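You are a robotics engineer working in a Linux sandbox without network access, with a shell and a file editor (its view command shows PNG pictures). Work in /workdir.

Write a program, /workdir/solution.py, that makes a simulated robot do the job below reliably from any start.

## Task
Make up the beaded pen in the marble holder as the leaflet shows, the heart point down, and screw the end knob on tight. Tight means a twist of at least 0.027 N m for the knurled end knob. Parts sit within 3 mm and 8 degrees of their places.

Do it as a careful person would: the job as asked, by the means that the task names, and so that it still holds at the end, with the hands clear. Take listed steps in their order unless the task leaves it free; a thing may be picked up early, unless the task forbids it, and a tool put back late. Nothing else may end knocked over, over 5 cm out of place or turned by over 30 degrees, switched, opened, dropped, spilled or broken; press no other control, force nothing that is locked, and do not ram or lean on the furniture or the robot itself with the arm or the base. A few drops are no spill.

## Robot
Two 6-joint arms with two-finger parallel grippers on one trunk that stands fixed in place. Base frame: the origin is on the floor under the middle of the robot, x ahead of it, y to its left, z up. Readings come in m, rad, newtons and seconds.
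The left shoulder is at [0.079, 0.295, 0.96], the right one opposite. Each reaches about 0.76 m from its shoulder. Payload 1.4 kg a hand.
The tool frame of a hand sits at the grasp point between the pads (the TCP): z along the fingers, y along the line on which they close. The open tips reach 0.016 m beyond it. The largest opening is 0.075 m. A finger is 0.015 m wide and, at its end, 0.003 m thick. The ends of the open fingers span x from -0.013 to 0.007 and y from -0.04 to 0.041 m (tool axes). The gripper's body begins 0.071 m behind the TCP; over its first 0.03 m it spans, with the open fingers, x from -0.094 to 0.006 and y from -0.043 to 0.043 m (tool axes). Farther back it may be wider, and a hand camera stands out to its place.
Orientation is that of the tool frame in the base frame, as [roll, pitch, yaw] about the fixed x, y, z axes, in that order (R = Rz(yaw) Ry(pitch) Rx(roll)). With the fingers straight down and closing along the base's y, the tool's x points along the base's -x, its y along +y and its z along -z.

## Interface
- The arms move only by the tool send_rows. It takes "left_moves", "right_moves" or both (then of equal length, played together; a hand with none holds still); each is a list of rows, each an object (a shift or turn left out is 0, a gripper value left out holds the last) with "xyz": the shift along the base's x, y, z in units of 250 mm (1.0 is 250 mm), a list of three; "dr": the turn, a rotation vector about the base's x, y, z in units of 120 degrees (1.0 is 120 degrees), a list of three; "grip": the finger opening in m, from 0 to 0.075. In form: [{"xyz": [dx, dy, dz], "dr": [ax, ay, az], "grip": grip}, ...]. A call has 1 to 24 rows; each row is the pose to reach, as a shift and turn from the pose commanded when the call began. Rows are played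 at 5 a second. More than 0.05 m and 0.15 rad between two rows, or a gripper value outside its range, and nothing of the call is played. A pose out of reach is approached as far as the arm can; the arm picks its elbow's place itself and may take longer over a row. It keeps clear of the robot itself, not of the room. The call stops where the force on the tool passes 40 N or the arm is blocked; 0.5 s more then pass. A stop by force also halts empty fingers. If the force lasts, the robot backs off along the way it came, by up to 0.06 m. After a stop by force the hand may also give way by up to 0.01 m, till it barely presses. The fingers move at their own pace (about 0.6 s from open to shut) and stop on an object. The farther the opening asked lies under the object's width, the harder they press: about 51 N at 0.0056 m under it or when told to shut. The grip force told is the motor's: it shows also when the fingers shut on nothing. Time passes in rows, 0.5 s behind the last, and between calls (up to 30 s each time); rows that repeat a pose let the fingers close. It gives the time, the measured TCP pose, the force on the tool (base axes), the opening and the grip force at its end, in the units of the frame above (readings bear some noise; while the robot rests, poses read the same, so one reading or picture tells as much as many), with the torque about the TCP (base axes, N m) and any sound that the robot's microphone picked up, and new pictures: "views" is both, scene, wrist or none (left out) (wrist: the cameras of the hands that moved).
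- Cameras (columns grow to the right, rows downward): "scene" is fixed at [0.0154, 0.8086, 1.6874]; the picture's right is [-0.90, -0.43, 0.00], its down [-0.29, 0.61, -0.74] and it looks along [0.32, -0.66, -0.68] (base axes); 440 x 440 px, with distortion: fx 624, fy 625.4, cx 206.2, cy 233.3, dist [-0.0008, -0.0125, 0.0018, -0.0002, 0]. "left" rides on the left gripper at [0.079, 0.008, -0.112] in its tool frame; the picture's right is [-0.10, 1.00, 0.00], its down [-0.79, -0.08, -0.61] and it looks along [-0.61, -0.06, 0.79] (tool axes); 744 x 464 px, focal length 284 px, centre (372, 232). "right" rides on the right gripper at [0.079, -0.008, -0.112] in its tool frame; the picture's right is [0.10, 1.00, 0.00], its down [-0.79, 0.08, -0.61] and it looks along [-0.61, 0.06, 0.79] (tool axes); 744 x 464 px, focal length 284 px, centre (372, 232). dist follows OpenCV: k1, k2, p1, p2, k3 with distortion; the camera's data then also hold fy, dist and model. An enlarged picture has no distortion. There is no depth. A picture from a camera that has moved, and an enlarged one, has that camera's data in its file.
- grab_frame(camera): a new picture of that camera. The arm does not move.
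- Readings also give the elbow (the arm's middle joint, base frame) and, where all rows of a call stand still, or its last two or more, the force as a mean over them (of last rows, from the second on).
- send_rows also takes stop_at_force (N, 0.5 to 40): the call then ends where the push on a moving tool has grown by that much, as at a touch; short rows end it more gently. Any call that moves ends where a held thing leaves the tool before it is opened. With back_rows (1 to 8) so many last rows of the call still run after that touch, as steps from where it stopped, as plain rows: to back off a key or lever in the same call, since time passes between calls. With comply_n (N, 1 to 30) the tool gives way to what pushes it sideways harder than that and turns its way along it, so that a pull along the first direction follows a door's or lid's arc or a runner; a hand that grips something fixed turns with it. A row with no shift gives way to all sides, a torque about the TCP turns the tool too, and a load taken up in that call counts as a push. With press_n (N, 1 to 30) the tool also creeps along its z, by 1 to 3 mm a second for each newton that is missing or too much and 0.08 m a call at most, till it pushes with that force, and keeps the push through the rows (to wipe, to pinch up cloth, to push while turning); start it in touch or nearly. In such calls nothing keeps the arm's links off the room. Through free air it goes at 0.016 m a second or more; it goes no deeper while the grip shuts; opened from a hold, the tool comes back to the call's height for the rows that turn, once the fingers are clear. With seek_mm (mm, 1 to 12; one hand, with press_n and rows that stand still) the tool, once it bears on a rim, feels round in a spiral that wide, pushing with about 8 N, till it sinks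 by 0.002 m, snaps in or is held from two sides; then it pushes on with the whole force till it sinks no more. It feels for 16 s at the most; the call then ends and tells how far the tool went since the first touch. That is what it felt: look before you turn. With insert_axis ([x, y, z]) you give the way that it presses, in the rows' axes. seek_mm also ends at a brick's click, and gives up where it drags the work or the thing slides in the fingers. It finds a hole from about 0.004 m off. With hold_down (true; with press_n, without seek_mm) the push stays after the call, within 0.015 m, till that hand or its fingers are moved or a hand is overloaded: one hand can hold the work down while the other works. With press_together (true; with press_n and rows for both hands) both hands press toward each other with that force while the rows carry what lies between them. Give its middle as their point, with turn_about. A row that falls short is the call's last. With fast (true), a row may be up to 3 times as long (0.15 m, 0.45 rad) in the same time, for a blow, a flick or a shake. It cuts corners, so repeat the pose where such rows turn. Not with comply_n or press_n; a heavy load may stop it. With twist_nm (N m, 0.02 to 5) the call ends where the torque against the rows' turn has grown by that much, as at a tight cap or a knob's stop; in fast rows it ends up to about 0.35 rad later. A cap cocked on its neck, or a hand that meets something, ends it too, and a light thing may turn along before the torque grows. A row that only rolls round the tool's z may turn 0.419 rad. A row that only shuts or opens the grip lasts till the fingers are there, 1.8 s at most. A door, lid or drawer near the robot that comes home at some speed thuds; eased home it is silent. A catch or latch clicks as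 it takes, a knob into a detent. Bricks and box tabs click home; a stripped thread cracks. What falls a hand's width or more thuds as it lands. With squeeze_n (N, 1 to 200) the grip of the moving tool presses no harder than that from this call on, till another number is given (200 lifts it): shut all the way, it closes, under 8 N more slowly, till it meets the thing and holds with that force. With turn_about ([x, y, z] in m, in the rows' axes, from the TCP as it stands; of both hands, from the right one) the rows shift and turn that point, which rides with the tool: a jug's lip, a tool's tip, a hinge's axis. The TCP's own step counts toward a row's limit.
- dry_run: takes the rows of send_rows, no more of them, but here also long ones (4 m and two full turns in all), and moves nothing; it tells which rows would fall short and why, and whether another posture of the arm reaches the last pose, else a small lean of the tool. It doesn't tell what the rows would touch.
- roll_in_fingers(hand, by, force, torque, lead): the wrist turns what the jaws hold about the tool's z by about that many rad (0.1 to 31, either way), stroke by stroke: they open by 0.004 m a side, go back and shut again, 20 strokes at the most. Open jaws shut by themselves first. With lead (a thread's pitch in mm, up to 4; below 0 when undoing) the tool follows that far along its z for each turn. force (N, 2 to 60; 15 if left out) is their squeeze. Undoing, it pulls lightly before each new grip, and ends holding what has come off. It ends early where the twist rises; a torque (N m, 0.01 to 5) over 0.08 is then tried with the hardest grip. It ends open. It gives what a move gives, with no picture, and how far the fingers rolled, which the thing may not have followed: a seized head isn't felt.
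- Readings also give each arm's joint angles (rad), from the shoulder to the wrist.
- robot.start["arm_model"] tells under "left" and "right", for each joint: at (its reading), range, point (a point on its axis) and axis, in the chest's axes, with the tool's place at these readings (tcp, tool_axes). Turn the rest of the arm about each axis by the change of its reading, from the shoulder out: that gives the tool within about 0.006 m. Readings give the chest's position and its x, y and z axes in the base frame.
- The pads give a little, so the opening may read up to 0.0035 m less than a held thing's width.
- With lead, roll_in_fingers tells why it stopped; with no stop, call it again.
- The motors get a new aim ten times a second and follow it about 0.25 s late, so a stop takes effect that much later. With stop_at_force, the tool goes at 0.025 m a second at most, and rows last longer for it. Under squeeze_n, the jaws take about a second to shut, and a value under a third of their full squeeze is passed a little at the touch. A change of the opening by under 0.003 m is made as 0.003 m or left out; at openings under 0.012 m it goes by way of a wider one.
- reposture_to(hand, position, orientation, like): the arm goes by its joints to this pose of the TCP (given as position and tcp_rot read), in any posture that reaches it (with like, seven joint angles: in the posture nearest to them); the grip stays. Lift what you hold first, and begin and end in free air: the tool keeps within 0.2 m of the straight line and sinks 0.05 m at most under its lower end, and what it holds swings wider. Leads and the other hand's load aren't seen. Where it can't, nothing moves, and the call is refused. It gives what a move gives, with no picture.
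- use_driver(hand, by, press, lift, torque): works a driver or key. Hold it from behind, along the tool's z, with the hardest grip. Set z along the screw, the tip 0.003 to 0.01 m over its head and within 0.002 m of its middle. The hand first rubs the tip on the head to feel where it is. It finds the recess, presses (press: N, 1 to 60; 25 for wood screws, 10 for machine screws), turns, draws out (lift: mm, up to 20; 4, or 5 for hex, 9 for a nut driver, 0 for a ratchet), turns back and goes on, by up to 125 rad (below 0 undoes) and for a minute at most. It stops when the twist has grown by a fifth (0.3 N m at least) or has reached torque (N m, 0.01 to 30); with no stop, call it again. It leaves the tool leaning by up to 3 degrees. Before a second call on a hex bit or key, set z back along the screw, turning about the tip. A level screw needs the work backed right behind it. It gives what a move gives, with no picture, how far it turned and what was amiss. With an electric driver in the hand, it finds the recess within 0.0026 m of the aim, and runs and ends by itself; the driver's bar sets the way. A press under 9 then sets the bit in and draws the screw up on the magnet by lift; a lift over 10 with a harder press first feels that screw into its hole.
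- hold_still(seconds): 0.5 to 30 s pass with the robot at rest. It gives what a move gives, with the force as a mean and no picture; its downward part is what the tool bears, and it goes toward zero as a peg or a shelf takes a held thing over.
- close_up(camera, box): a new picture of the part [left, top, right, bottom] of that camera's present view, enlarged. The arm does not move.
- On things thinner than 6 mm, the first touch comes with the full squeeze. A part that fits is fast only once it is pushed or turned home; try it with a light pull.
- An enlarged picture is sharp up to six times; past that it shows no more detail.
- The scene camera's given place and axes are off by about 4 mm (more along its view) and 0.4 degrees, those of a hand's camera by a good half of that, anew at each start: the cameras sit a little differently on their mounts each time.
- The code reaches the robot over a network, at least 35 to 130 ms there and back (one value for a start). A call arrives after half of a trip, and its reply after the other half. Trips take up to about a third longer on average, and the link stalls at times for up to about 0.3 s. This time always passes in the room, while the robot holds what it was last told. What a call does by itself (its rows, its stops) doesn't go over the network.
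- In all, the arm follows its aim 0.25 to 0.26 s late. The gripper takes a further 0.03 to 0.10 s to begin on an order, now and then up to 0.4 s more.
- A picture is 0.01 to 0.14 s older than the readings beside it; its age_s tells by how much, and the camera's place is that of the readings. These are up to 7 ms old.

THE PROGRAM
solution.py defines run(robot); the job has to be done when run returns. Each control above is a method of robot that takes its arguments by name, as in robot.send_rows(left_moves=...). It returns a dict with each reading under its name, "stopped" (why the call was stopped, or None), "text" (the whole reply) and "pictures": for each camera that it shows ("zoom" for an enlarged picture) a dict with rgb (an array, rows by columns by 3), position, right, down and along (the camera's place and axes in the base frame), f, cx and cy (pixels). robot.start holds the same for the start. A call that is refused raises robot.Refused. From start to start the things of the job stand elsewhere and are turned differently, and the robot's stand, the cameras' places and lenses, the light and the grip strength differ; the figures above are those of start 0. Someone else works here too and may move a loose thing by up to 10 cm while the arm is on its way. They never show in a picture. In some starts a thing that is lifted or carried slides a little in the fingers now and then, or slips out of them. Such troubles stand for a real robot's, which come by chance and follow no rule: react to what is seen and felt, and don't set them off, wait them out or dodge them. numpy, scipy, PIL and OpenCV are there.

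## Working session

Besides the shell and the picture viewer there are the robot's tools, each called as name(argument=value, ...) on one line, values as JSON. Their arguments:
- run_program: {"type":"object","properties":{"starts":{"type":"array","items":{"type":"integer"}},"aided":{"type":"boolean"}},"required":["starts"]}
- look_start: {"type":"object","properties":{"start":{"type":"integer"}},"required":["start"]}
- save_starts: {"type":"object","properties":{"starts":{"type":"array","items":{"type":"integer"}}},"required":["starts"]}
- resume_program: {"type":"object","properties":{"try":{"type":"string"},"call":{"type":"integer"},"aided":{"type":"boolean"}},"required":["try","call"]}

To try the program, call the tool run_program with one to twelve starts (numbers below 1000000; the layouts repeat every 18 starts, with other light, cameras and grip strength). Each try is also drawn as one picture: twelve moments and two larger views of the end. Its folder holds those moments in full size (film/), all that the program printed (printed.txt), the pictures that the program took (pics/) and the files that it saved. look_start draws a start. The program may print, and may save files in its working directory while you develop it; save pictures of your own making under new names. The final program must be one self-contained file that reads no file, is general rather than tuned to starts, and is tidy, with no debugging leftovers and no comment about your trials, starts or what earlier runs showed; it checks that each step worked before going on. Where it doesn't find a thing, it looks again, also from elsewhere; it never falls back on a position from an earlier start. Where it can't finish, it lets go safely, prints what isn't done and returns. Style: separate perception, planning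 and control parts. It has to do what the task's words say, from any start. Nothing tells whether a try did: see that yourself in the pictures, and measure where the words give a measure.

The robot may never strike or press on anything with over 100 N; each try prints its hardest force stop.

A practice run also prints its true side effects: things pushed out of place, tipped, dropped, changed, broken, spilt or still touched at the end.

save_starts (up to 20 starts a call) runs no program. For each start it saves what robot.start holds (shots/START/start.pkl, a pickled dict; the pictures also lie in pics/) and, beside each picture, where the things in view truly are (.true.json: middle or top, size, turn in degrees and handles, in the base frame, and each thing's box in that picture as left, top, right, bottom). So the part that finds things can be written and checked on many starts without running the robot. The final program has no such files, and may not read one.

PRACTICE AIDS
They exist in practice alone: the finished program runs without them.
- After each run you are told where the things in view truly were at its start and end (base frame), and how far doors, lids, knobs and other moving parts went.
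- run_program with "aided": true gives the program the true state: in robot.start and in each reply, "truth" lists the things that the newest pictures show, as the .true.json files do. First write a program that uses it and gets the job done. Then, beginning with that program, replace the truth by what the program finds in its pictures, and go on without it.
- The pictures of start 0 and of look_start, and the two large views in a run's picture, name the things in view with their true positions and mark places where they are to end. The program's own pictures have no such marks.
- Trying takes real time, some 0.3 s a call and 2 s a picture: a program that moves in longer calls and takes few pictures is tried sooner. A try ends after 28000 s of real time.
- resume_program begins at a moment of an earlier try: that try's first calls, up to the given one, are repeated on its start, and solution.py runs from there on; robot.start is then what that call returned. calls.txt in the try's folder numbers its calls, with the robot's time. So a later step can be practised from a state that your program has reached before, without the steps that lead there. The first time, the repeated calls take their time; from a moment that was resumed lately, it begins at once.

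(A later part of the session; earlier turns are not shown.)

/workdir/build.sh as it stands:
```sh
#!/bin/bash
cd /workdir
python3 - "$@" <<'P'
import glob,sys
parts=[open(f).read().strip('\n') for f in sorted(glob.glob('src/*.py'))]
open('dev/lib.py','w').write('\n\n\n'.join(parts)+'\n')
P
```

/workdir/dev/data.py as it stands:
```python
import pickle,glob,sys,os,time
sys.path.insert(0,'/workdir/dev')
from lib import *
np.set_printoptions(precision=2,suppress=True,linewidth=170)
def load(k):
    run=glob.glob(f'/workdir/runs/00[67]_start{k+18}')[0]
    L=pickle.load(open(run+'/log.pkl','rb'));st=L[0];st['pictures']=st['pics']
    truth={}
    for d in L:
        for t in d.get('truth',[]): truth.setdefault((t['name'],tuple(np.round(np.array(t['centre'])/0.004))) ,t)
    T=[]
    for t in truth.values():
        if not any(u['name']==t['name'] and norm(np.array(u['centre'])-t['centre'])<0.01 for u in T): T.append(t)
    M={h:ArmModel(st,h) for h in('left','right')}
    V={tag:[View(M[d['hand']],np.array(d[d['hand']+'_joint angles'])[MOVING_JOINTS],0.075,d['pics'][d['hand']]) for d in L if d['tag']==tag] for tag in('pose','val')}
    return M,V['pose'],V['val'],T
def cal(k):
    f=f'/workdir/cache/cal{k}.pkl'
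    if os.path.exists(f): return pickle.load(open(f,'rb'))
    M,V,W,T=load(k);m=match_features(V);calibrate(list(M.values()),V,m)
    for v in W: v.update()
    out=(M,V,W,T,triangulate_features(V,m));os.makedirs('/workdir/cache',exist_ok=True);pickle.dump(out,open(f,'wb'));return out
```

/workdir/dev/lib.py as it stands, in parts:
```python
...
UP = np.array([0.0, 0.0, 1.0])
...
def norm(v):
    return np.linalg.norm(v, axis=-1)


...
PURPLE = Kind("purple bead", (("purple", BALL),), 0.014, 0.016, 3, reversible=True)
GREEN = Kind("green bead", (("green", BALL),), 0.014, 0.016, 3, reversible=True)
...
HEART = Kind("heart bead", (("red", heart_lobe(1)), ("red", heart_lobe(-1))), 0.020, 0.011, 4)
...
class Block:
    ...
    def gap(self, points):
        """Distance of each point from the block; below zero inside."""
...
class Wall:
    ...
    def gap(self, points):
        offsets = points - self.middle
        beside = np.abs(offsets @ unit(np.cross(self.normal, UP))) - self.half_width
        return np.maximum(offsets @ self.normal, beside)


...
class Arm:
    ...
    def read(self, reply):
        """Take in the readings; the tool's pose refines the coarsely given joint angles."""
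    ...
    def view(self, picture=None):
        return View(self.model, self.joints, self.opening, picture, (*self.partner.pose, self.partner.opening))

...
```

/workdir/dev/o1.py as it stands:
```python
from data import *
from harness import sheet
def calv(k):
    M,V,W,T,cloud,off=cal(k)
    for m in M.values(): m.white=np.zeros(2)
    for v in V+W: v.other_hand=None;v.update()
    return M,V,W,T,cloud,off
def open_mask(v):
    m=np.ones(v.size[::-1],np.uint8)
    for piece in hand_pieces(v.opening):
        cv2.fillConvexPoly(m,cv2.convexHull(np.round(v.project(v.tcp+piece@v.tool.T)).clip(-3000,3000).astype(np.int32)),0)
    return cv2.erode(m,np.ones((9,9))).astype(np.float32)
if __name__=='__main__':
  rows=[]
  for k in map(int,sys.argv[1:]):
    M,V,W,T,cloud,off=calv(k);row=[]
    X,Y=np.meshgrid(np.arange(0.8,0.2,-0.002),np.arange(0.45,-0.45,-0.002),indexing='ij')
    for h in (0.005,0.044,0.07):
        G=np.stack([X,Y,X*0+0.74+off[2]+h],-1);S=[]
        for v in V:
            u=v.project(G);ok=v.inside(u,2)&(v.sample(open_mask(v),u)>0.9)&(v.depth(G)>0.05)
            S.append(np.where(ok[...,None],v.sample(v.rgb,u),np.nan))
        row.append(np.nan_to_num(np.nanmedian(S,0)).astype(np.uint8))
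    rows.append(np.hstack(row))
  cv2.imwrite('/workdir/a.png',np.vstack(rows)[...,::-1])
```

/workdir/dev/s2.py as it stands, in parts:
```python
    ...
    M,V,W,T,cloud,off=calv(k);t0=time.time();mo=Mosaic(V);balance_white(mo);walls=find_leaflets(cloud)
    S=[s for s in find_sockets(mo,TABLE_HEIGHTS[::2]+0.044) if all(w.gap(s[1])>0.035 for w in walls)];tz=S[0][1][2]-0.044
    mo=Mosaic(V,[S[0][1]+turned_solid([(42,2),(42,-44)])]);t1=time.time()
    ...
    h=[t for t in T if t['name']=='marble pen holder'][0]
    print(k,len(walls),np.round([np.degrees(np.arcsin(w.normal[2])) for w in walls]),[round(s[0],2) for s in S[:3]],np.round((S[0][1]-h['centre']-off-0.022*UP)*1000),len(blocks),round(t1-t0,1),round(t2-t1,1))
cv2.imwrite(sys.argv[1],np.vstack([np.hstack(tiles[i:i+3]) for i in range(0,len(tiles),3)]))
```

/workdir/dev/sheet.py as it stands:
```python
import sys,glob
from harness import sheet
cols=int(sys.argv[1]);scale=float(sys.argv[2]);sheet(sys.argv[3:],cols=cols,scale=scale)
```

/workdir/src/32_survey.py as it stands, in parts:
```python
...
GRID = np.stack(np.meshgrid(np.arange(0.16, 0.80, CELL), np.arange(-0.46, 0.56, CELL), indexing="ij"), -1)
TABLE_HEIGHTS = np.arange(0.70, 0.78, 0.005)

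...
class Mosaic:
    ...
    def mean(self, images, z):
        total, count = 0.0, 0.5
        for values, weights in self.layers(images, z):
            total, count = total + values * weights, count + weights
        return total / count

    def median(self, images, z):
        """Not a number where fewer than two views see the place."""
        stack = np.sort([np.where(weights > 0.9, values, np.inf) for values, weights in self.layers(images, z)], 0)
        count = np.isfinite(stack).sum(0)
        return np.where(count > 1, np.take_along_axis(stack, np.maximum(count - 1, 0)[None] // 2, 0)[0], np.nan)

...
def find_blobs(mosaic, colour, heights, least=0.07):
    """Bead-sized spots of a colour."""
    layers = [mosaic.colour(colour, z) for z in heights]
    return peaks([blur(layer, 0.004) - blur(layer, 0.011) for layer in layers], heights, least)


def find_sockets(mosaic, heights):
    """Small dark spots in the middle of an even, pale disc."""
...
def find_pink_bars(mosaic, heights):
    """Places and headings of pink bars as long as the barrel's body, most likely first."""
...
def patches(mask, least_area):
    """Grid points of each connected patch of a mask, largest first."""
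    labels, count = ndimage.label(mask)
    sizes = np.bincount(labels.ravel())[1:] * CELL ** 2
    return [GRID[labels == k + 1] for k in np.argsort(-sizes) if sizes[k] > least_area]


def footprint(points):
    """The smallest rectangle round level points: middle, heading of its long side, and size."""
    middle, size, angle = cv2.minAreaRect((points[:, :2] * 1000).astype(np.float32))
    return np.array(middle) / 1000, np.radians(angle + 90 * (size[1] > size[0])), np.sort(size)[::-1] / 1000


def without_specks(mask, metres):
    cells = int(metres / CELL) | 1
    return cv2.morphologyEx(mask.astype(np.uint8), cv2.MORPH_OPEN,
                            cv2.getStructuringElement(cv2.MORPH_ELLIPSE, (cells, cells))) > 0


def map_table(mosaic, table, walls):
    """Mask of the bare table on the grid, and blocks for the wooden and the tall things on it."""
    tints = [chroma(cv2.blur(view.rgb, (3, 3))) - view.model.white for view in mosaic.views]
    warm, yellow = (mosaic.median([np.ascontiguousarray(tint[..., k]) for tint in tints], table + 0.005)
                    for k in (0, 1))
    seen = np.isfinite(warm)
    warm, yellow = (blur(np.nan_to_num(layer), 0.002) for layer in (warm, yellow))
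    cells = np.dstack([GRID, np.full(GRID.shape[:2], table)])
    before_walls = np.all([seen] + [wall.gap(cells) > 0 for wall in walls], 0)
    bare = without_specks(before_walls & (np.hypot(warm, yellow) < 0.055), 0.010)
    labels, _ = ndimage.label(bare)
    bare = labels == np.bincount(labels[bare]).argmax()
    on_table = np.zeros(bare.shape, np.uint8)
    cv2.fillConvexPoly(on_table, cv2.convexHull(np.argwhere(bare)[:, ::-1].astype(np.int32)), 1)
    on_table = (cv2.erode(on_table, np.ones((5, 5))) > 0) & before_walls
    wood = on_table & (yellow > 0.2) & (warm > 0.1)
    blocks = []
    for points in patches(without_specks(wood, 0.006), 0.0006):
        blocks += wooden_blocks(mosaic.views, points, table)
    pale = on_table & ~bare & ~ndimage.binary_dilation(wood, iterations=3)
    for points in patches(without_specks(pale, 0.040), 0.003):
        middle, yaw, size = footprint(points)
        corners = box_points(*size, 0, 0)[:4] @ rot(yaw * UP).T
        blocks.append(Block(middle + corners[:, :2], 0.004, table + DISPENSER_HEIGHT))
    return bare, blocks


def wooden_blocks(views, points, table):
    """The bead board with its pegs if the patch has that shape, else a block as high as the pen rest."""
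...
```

View /workdir/a.png

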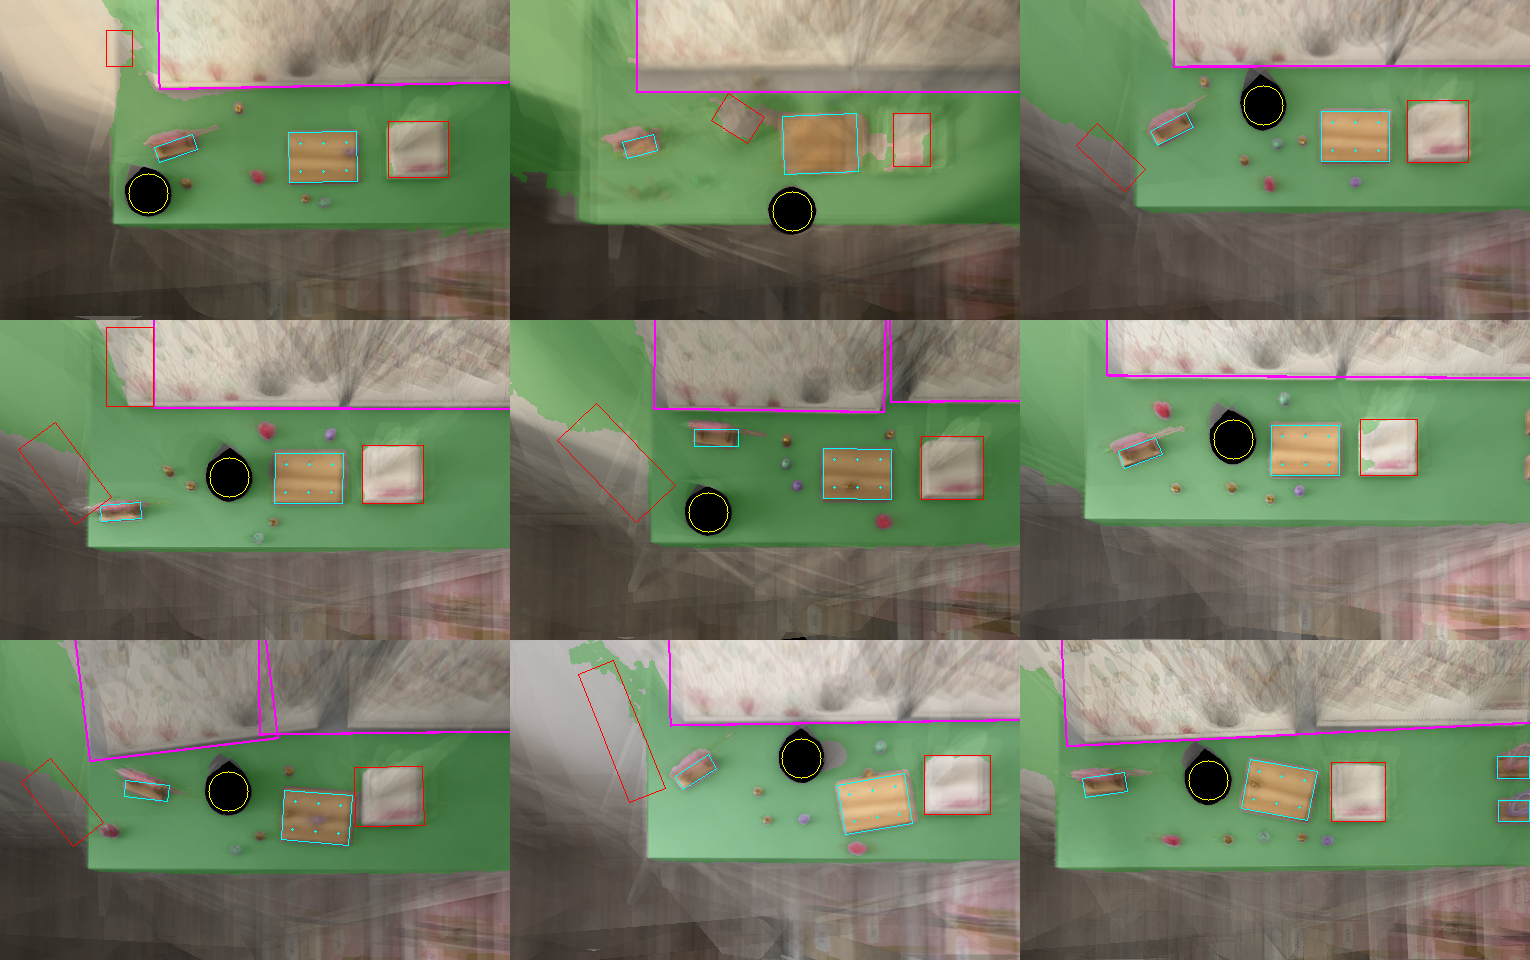

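View /workdir/b.png

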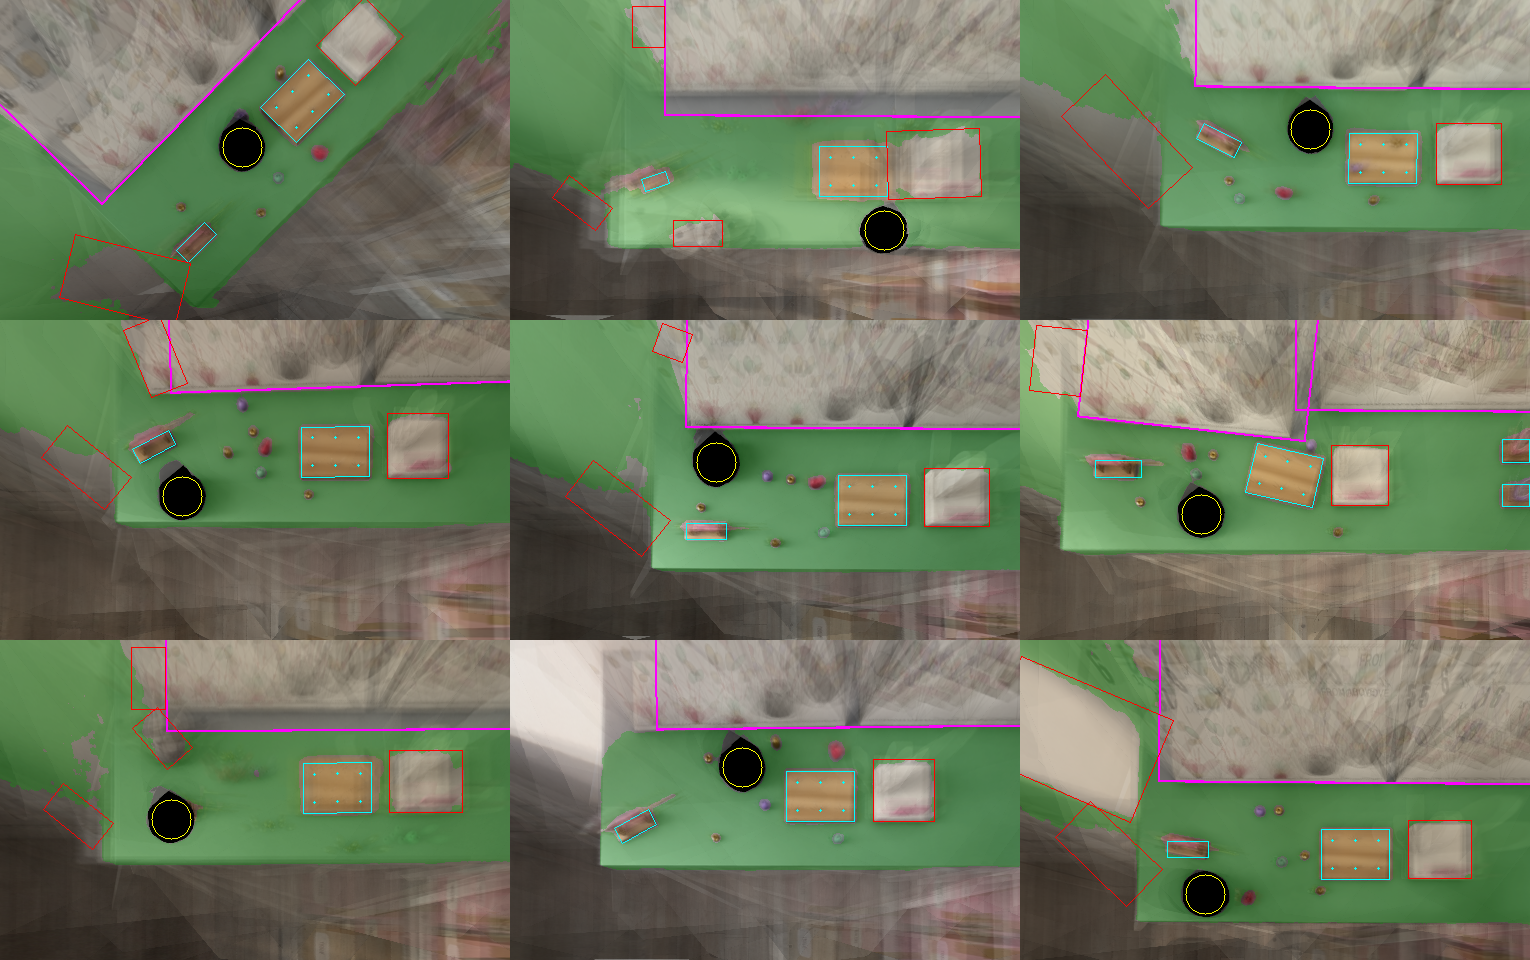

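```bash
cd /workdir; python3 - <<'E'
s=open('/workdir/src/32_survey.py').read()
s=s.replace('''    bare = without_specks(before_walls & (np.hypot(warm, yellow) < 0.055), 0.010)
''','''    glaring = mosaic.median([view.rgb.max(2).astype(np.float32) for view in mosaic.views], table + 0.005) > 235
    bare = without_specks(before_walls & ~glaring & (np.hypot(warm, yellow) < 0.055), 0.010)
''')
s=s.replace('''    for points in patches(without_specks(pale, 0.040), 0.003):
        middle, yaw, size = footprint(points)
''','''    for patch in patches(without_specks(pale, 0.040), 0.003):
        rim = ndimage.binary_dilation(patch, iterations=10) & ~ndimage.binary_dilation(patch, iterations=5)
        if np.mean(on_table[rim] | ~before_walls[rim]) < 0.75:      # floor that shows beyond the table's edge
            continue
        middle, yaw, size = footprint(GRID[patch])
''')
s=s.replace('''    for points in patches(without_specks(wood, 0.006), 0.0006):
        blocks += wooden_blocks(mosaic.views, points, table)''','''    for patch in patches(without_specks(wood, 0.006), 0.0006):
        blocks += wooden_blocks(mosaic.views, GRID[patch], table)''')
s=s.replace('''"""Grid points of each connected patch of a mask, largest first."""''','''"""A mask for each connected patch of a mask."""''')
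s=s.replace("return [GRID[labels == k + 1] for k in np.argsort(-sizes) if sizes[k] > least_area]","return [labels == k + 1 for k in range(count) if sizes[k] > least_area]")
s=s.replace("TABLE_HEIGHTS = np.arange(0.70, 0.78, 0.005)","TABLE_HEIGHTS = np.arange(0.70, 0.785, 0.007)")
s+='''

def clear_of(walls, found, by):
    return [item for item in found if all(wall.gap(item[1]) > by for wall in walls)]


def guess_table_height(mosaic, walls):
    """From where the coloured beads come out sharp; some may lie on the board."""
    feet = []
    for kind in (PURPLE, GREEN, HEART):
        blobs = clear_of(walls, find_blobs(mosaic, kind.colour, TABLE_HEIGHTS + kind.height / 2), 0.0)
        feet += [point[2] - kind.height / 2 for _, point in blobs[:1]]
    return float(np.median(feet)) if feet else float(TABLE_HEIGHTS.mean())
'''
open('/workdir/src/32_survey.py','w').write(s)
s=open('/workdir/dev/s2.py').read()
s=s.replace("S=[s for s in find_sockets(mo,TABLE_HEIGHTS[::2]+0.044) if all(w.gap(s[1])>0.035 for w in walls)];tz=S[0][1][2]-0.044","t=guess_table_height(mo,walls);S=clear_of(walls,find_sockets(mo,t+0.044+np.arange(-0.012,0.009,0.004)),0.035);tz=S[0][1][2]-0.044")
s=s.replace("    print(k,len(walls)","""    H=tz+np.arange(0.002,0.024,0.005)
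    def show(found,names,dz=0,n=5):
        tt=[np.array(t['centre'])+off+dz*UP for t in T if t['name'] in names];out=[]
        for f in clear_of(walls,found,0)[:n]:
            d=min((f[1]-t for t in tt),key=norm);out.append('%.2f'%f[0]+('!' if norm(d[:2])<(0.035 if names==['pen barrel'] else 0.008) else 'x'))
        return ' '.join(out)
    print(k,'| bar',show(find_pink_bars(mo,H[1::3]),['pen barrel'],0,3),'|',' | '.join(c[:2]+' '+show(find_blobs(mo,c,H),n,0,m) for c,n,m in(('purple',['purple bead'],2),('green',['green bead'],2),('red',['heart bead'],2),('gold',['gold spacer','knurled end knob'],7))))
    print('    ',round((t-0.74-off[2])*1000),len(walls)""")
open('/workdir/dev/s2.py','w').write(s)
E
./build.sh; (python3 dev/s2.py a.png 0 1 2 3 4 5 6 7 8 > /tmp/a.txt & python3 dev/s2.py b.png 9 10 11 12 13 14 15 16 17 > /tmp/b.txt; wait); cat /tmp/a.txt /tmp/b.txt
python3 - <<'E'
import cv2,numpy as np
a=np.vstack([cv2.imread('/workdir/a.png'),cv2.imread('/workdir/b.png')]);t=[a[i*320:(i+1)*320,j*510:(j+1)*510] for i in range(6) for j in range(3)]
t=[cv2.resize(x[20:270],None,fx=0.75,fy=0.75,interpolation=cv2.INTER_AREA) for x in t]+[None]*2
t=[x if x is not None else t[0]*0 for x in t]
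cv2.imwrite('/workdir/b.png',np.vstack([np.hstack(t[i:i+4]) for i in range(0,20,4)]))
E
python3 dev/sheet.py 2 0.8 runs/009_start3/marble0.png runs/009_start3/marble1.png
```

```text
0 | bar 0.79! 0.69x 0.19x | pu 0.57! | gr 0.57! | re 0.49! 0.29x | go 0.45! 0.35! 0.34! 0.20x 0.13x 0.12x 0.10x
     2 1 [21.] [0.8, 0.14, 0.14] [-2. -3.  2.] 9 8.5 1.3
1 | bar 0.78! 0.65x 0.23x | pu 0.53! | gr 0.56! | re 0.49! 0.22x | go 0.41! 0.36! 0.36! 0.17x 0.13x 0.12x 0.12x
     -2 1 [21.] [0.71, 0.32, 0.14] [ 0.  1. -2.] 9 8.6 1.7
2 | bar 0.71! 0.58x 0.14x | pu 0.57! | gr 0.58! | re 0.50! 0.24x | go 0.37! 0.31! 0.25! 0.12x 0.11x 0.10x 0.10x
     3 1 [21.] [0.47, 0.09, 0.07] [ 2.  0. -5.] 9 9.3 1.3
3 | bar 0.68x 0.63! 0.29x | pu 0.52! | gr 0.56! 0.08x | re 0.45! 0.27x | go 0.46! 0.42! 0.40! 0.27x 0.09x 0.09x 0.08x
     1 1 [21.] [0.89, 0.19, 0.16] [-1.  1.  1.] 10 8.1 1.1
4 | bar 0.78! 0.68x 0.26x | pu 0.57! | gr 0.58! | re 0.46! 0.27x | go 0.49! 0.44! 0.43! 0.27x 0.14x 0.12x 0.10x
     -4 2 [21. 21.] [0.72, 0.19, 0.15] [-2.  2.  0.] 9 8.2 1.4
5 | bar 0.73! 0.66x 0.30x | pu 0.54! 0.25x | gr 0.54! | re 0.45! 0.24x | go 0.44! 0.40! 0.39! 0.20x 0.17x 0.13x 0.13x
     -2 1 [20.] [0.67, 0.18, 0.12] [-4.  1.  2.] 9 10.6 1.6
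6 | bar 0.76! 0.66x 0.24x | pu 0.58! | gr 0.57! | re 0.47! 0.26x | go 0.48! 0.44! 0.43! 0.23x 0.10x 0.08x 0.08x
     -1 2 [21. 21.] [0.66, 0.23, 0.14] [-1. -0. -1.] 9 10.4 1.6
7 | bar 0.68! 0.58x 0.18x | pu 0.50! | gr 0.54! | re 0.47! 0.21x | go 0.41! 0.32! 0.30! 0.14x 0.12x 0.11x 0.11x
     0 1 [21.] [0.61, 0.13, 0.11] [ 4.  2. -4.] 9 8.9 1.4
8 | bar 0.69! 0.65x 0.29x | pu 0.57! 0.35x | gr 0.57! 0.17x | re 0.49! 0.24x | go 0.45! 0.40! 0.38! 0.32x 0.17x 0.14x 0.13x
     1 1 [22.] [0.84, 0.26, 0.2] [-2.  2. -3.] 11 7.4 0.9
9 | bar 0.67! 0.62x | pu 0.46! 0.35x | gr 0.58! | re 0.46! 0.26x | go 0.43! 0.42! 0.38! 0.20x 0.16x 0.10x 0.09x
     3 1 [20.] [0.61, 0.15, 0.12] [-2.  3. -1.] 10 8.9 1.6
10 | bar 0.77! 0.60x 0.27x | pu 0.56! | gr 0.57! | re 0.48! 0.25x | go 0.40! 0.38! 0.33! 0.21x 0.16x 0.15x 0.15x
     -1 1 [21.] [0.74, 0.18, 0.18] [ 1.  2. -1.] 10 8.7 1.7
11 | bar 0.78! 0.55x 0.15x | pu 0.58! | gr 0.57! | re 0.49! 0.21x | go 0.38! 0.36! 0.29! 0.18x 0.10x 0.10x 0.09x
     3 1 [22.] [0.5, 0.08, 0.08] [ 3.  0. -5.] 9 8.9 1.4
12 | bar 0.74! 0.61x 0.31x | pu 0.54! | gr 0.58! 0.07x | re 0.49! 0.29x | go 0.42! 0.40! 0.34! 0.21x 0.16x 0.14x 0.14x
     -2 1 [21.] [0.89, 0.15, 0.11] [-0.  1.  2.] 10 7.1 0.9
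13 | bar 0.70! 0.59x 0.25x | pu 0.57! | gr 0.56! 0.07x | re 0.48! 0.21x | go 0.42! 0.42! 0.40! 0.24x 0.11x 0.11x 0.09x
     4 1 [21.] [0.85, 0.21, 0.2] [ 2.  1. -4.] 10 7.7 0.9
14 | bar 0.70! 0.64x 0.28x | pu 0.48! 0.31x | gr 0.55! 0.07x | re 0.46! 0.25x | go 0.43! 0.39! 0.37! 0.29x 0.18x 0.18x 0.14x
     -3 2 [22. 22.] [0.78, 0.26, 0.18] [0. 2. 1.] 12 11.1 1.5
15 | bar 0.77! 0.66x 0.27x | pu 0.58! | gr 0.56! | re 0.48! 0.26x | go 0.39! 0.37! 0.35! 0.19x 0.15x 0.15x 0.12x
     4 1 [21.] [0.59, 0.29, 0.23] [-3.  0. -0.] 10 10.7 1.5
16 | bar 0.75! 0.64x 0.29x | pu 0.57! | gr 0.57! | re 0.45! 0.25x | go 0.48! 0.35! 0.34! 0.19x 0.13x 0.12x 0.11x
     1 1 [21.] [0.74, 0.23, 0.1] [ 0.  1. -3.] 9 8.9 1.4
17 | bar 0.82! 0.59x 0.26x | pu 0.57! | gr 0.57! 0.08x | re 0.48! 0.25x | go 0.40! 0.39! 0.37! 0.28x 0.16x 0.13x 0.10x
     -2 1 [21.] [0.65, 0.13, 0.07] [2. 1. 2.] 10 8.1 1.1
```

View /workdir/b.png

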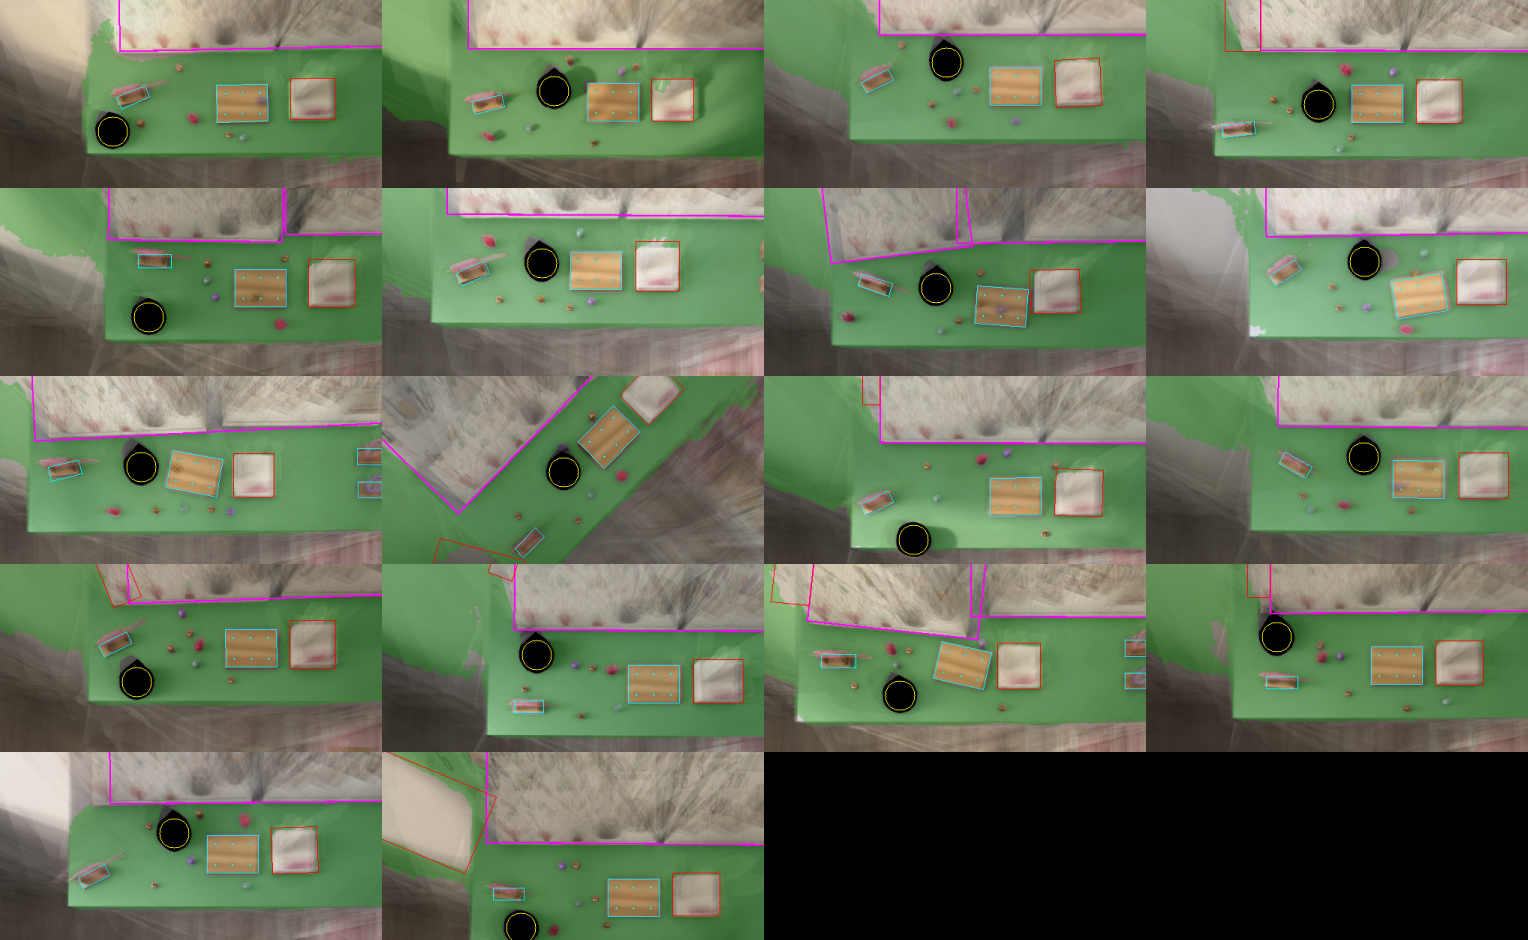

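View /workdir/a.png

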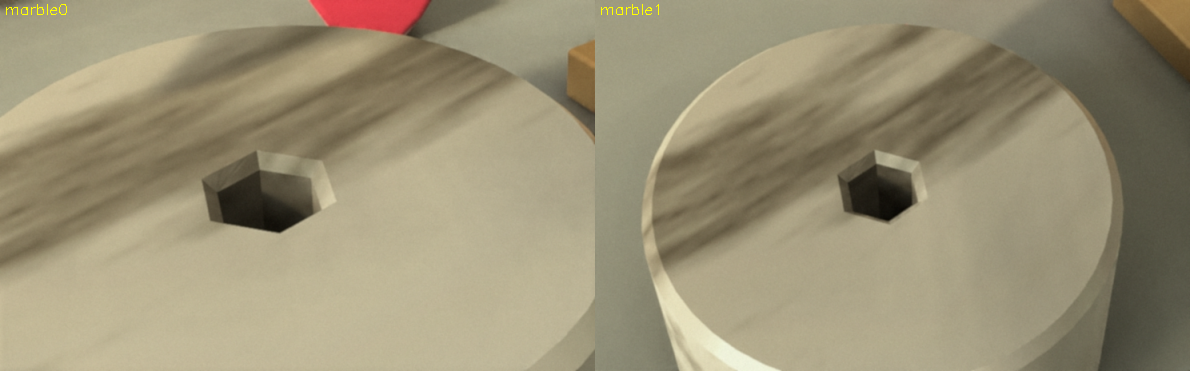

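```bash
cd /workdir
cat > dev/q.py <<'E'
from o1 import *
np.set_printoptions(precision=3)
M,V,W,T,cloud,off=calv(3);c=M['left'].chain
print(c.rest);print(c.limits);print(c.points);print(c.axes);print(c.tcp)
print((c.points-c.tcp)@c.tool)
for k in(7,9,14):
    T=calv(k)[3]
    print([{a:b for a,b in t.items() if a in('name','centre','yaw','tilt','size')} for t in T if t['tilt']>5 and 'washi' not in t['name'] and 'spindle' not in t['name']])
print([t for t in T if t['name']=='pen barrel'])
E
python3 dev/q.py
```

```text
[0.272 0.214 1.615 1.309 1.579 0.271]
[[-2.583  3.019]
 [-1.536  2.059]
 [ 0.035  3.054]
 [-1.536  1.536]
 [ 0.035  3.107]
 [-2.059  2.059]]
[[0.06  0.3   0.919]
 [0.08  0.295 0.96 ]
 [0.134 0.28  1.218]
 [0.376 0.212 1.213]
 [0.415 0.201 1.139]
 [0.377 0.212 1.104]]
[[ 0.     0.    -1.   ]
 [ 0.269  0.963  0.   ]
 [ 0.269  0.963  0.   ]
 [ 0.269  0.963  0.   ]
 [ 0.963 -0.269  0.004]
 [-0.006 -0.007  1.   ]]
[0.334 0.213 0.973]
[[ 0.274  0.086  0.053]
 [ 0.254  0.081  0.012]
 [ 0.199  0.068 -0.246]
 [-0.044  0.001 -0.24 ]
 [-0.082 -0.011 -0.166]
 [-0.044 -0.    -0.131]]
[{'name': 'pen barrel', 'centre': [0.537, 0.163, 0.761], 'size': [0.01, 0.012, 0.158], 'yaw': 125.0, 'tilt': 90}, {'name': 'knurled end knob', 'centre': [0.515, -0.156, 0.747], 'size': [0.014, 0.014, 0.016], 'yaw': -78.0, 'tilt': 90}]
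[{'name': 'pen barrel', 'centre': [0.339, 0.14, 0.761], 'size': [0.01, 0.012, 0.158], 'yaw': 133.0, 'tilt': 90}, {'name': 'purple bead', 'centre': [0.573, 0.068, 0.747], 'size': [0.016, 0.016, 0.014], 'yaw': -142.0, 'tilt': 97}]
[{'name': 'pen barrel', 'centre': [0.512, 0.34, 0.761], 'size': [0.01, 0.012, 0.158], 'yaw': 88.0, 'tilt': 90}, {'name': 'purple bead', 'centre': [0.556, -0.022, 0.747], 'size': [0.016, 0.016, 0.014], 'yaw': -31.0, 'tilt': 68}]
[{'name': 'pen barrel', 'centre': [0.512, 0.34, 0.761], 'size': [0.01, 0.012, 0.158], 'yaw': 88.0, 'tilt': 90, 'foot_top_z': [0.756, 0.766]}]
```

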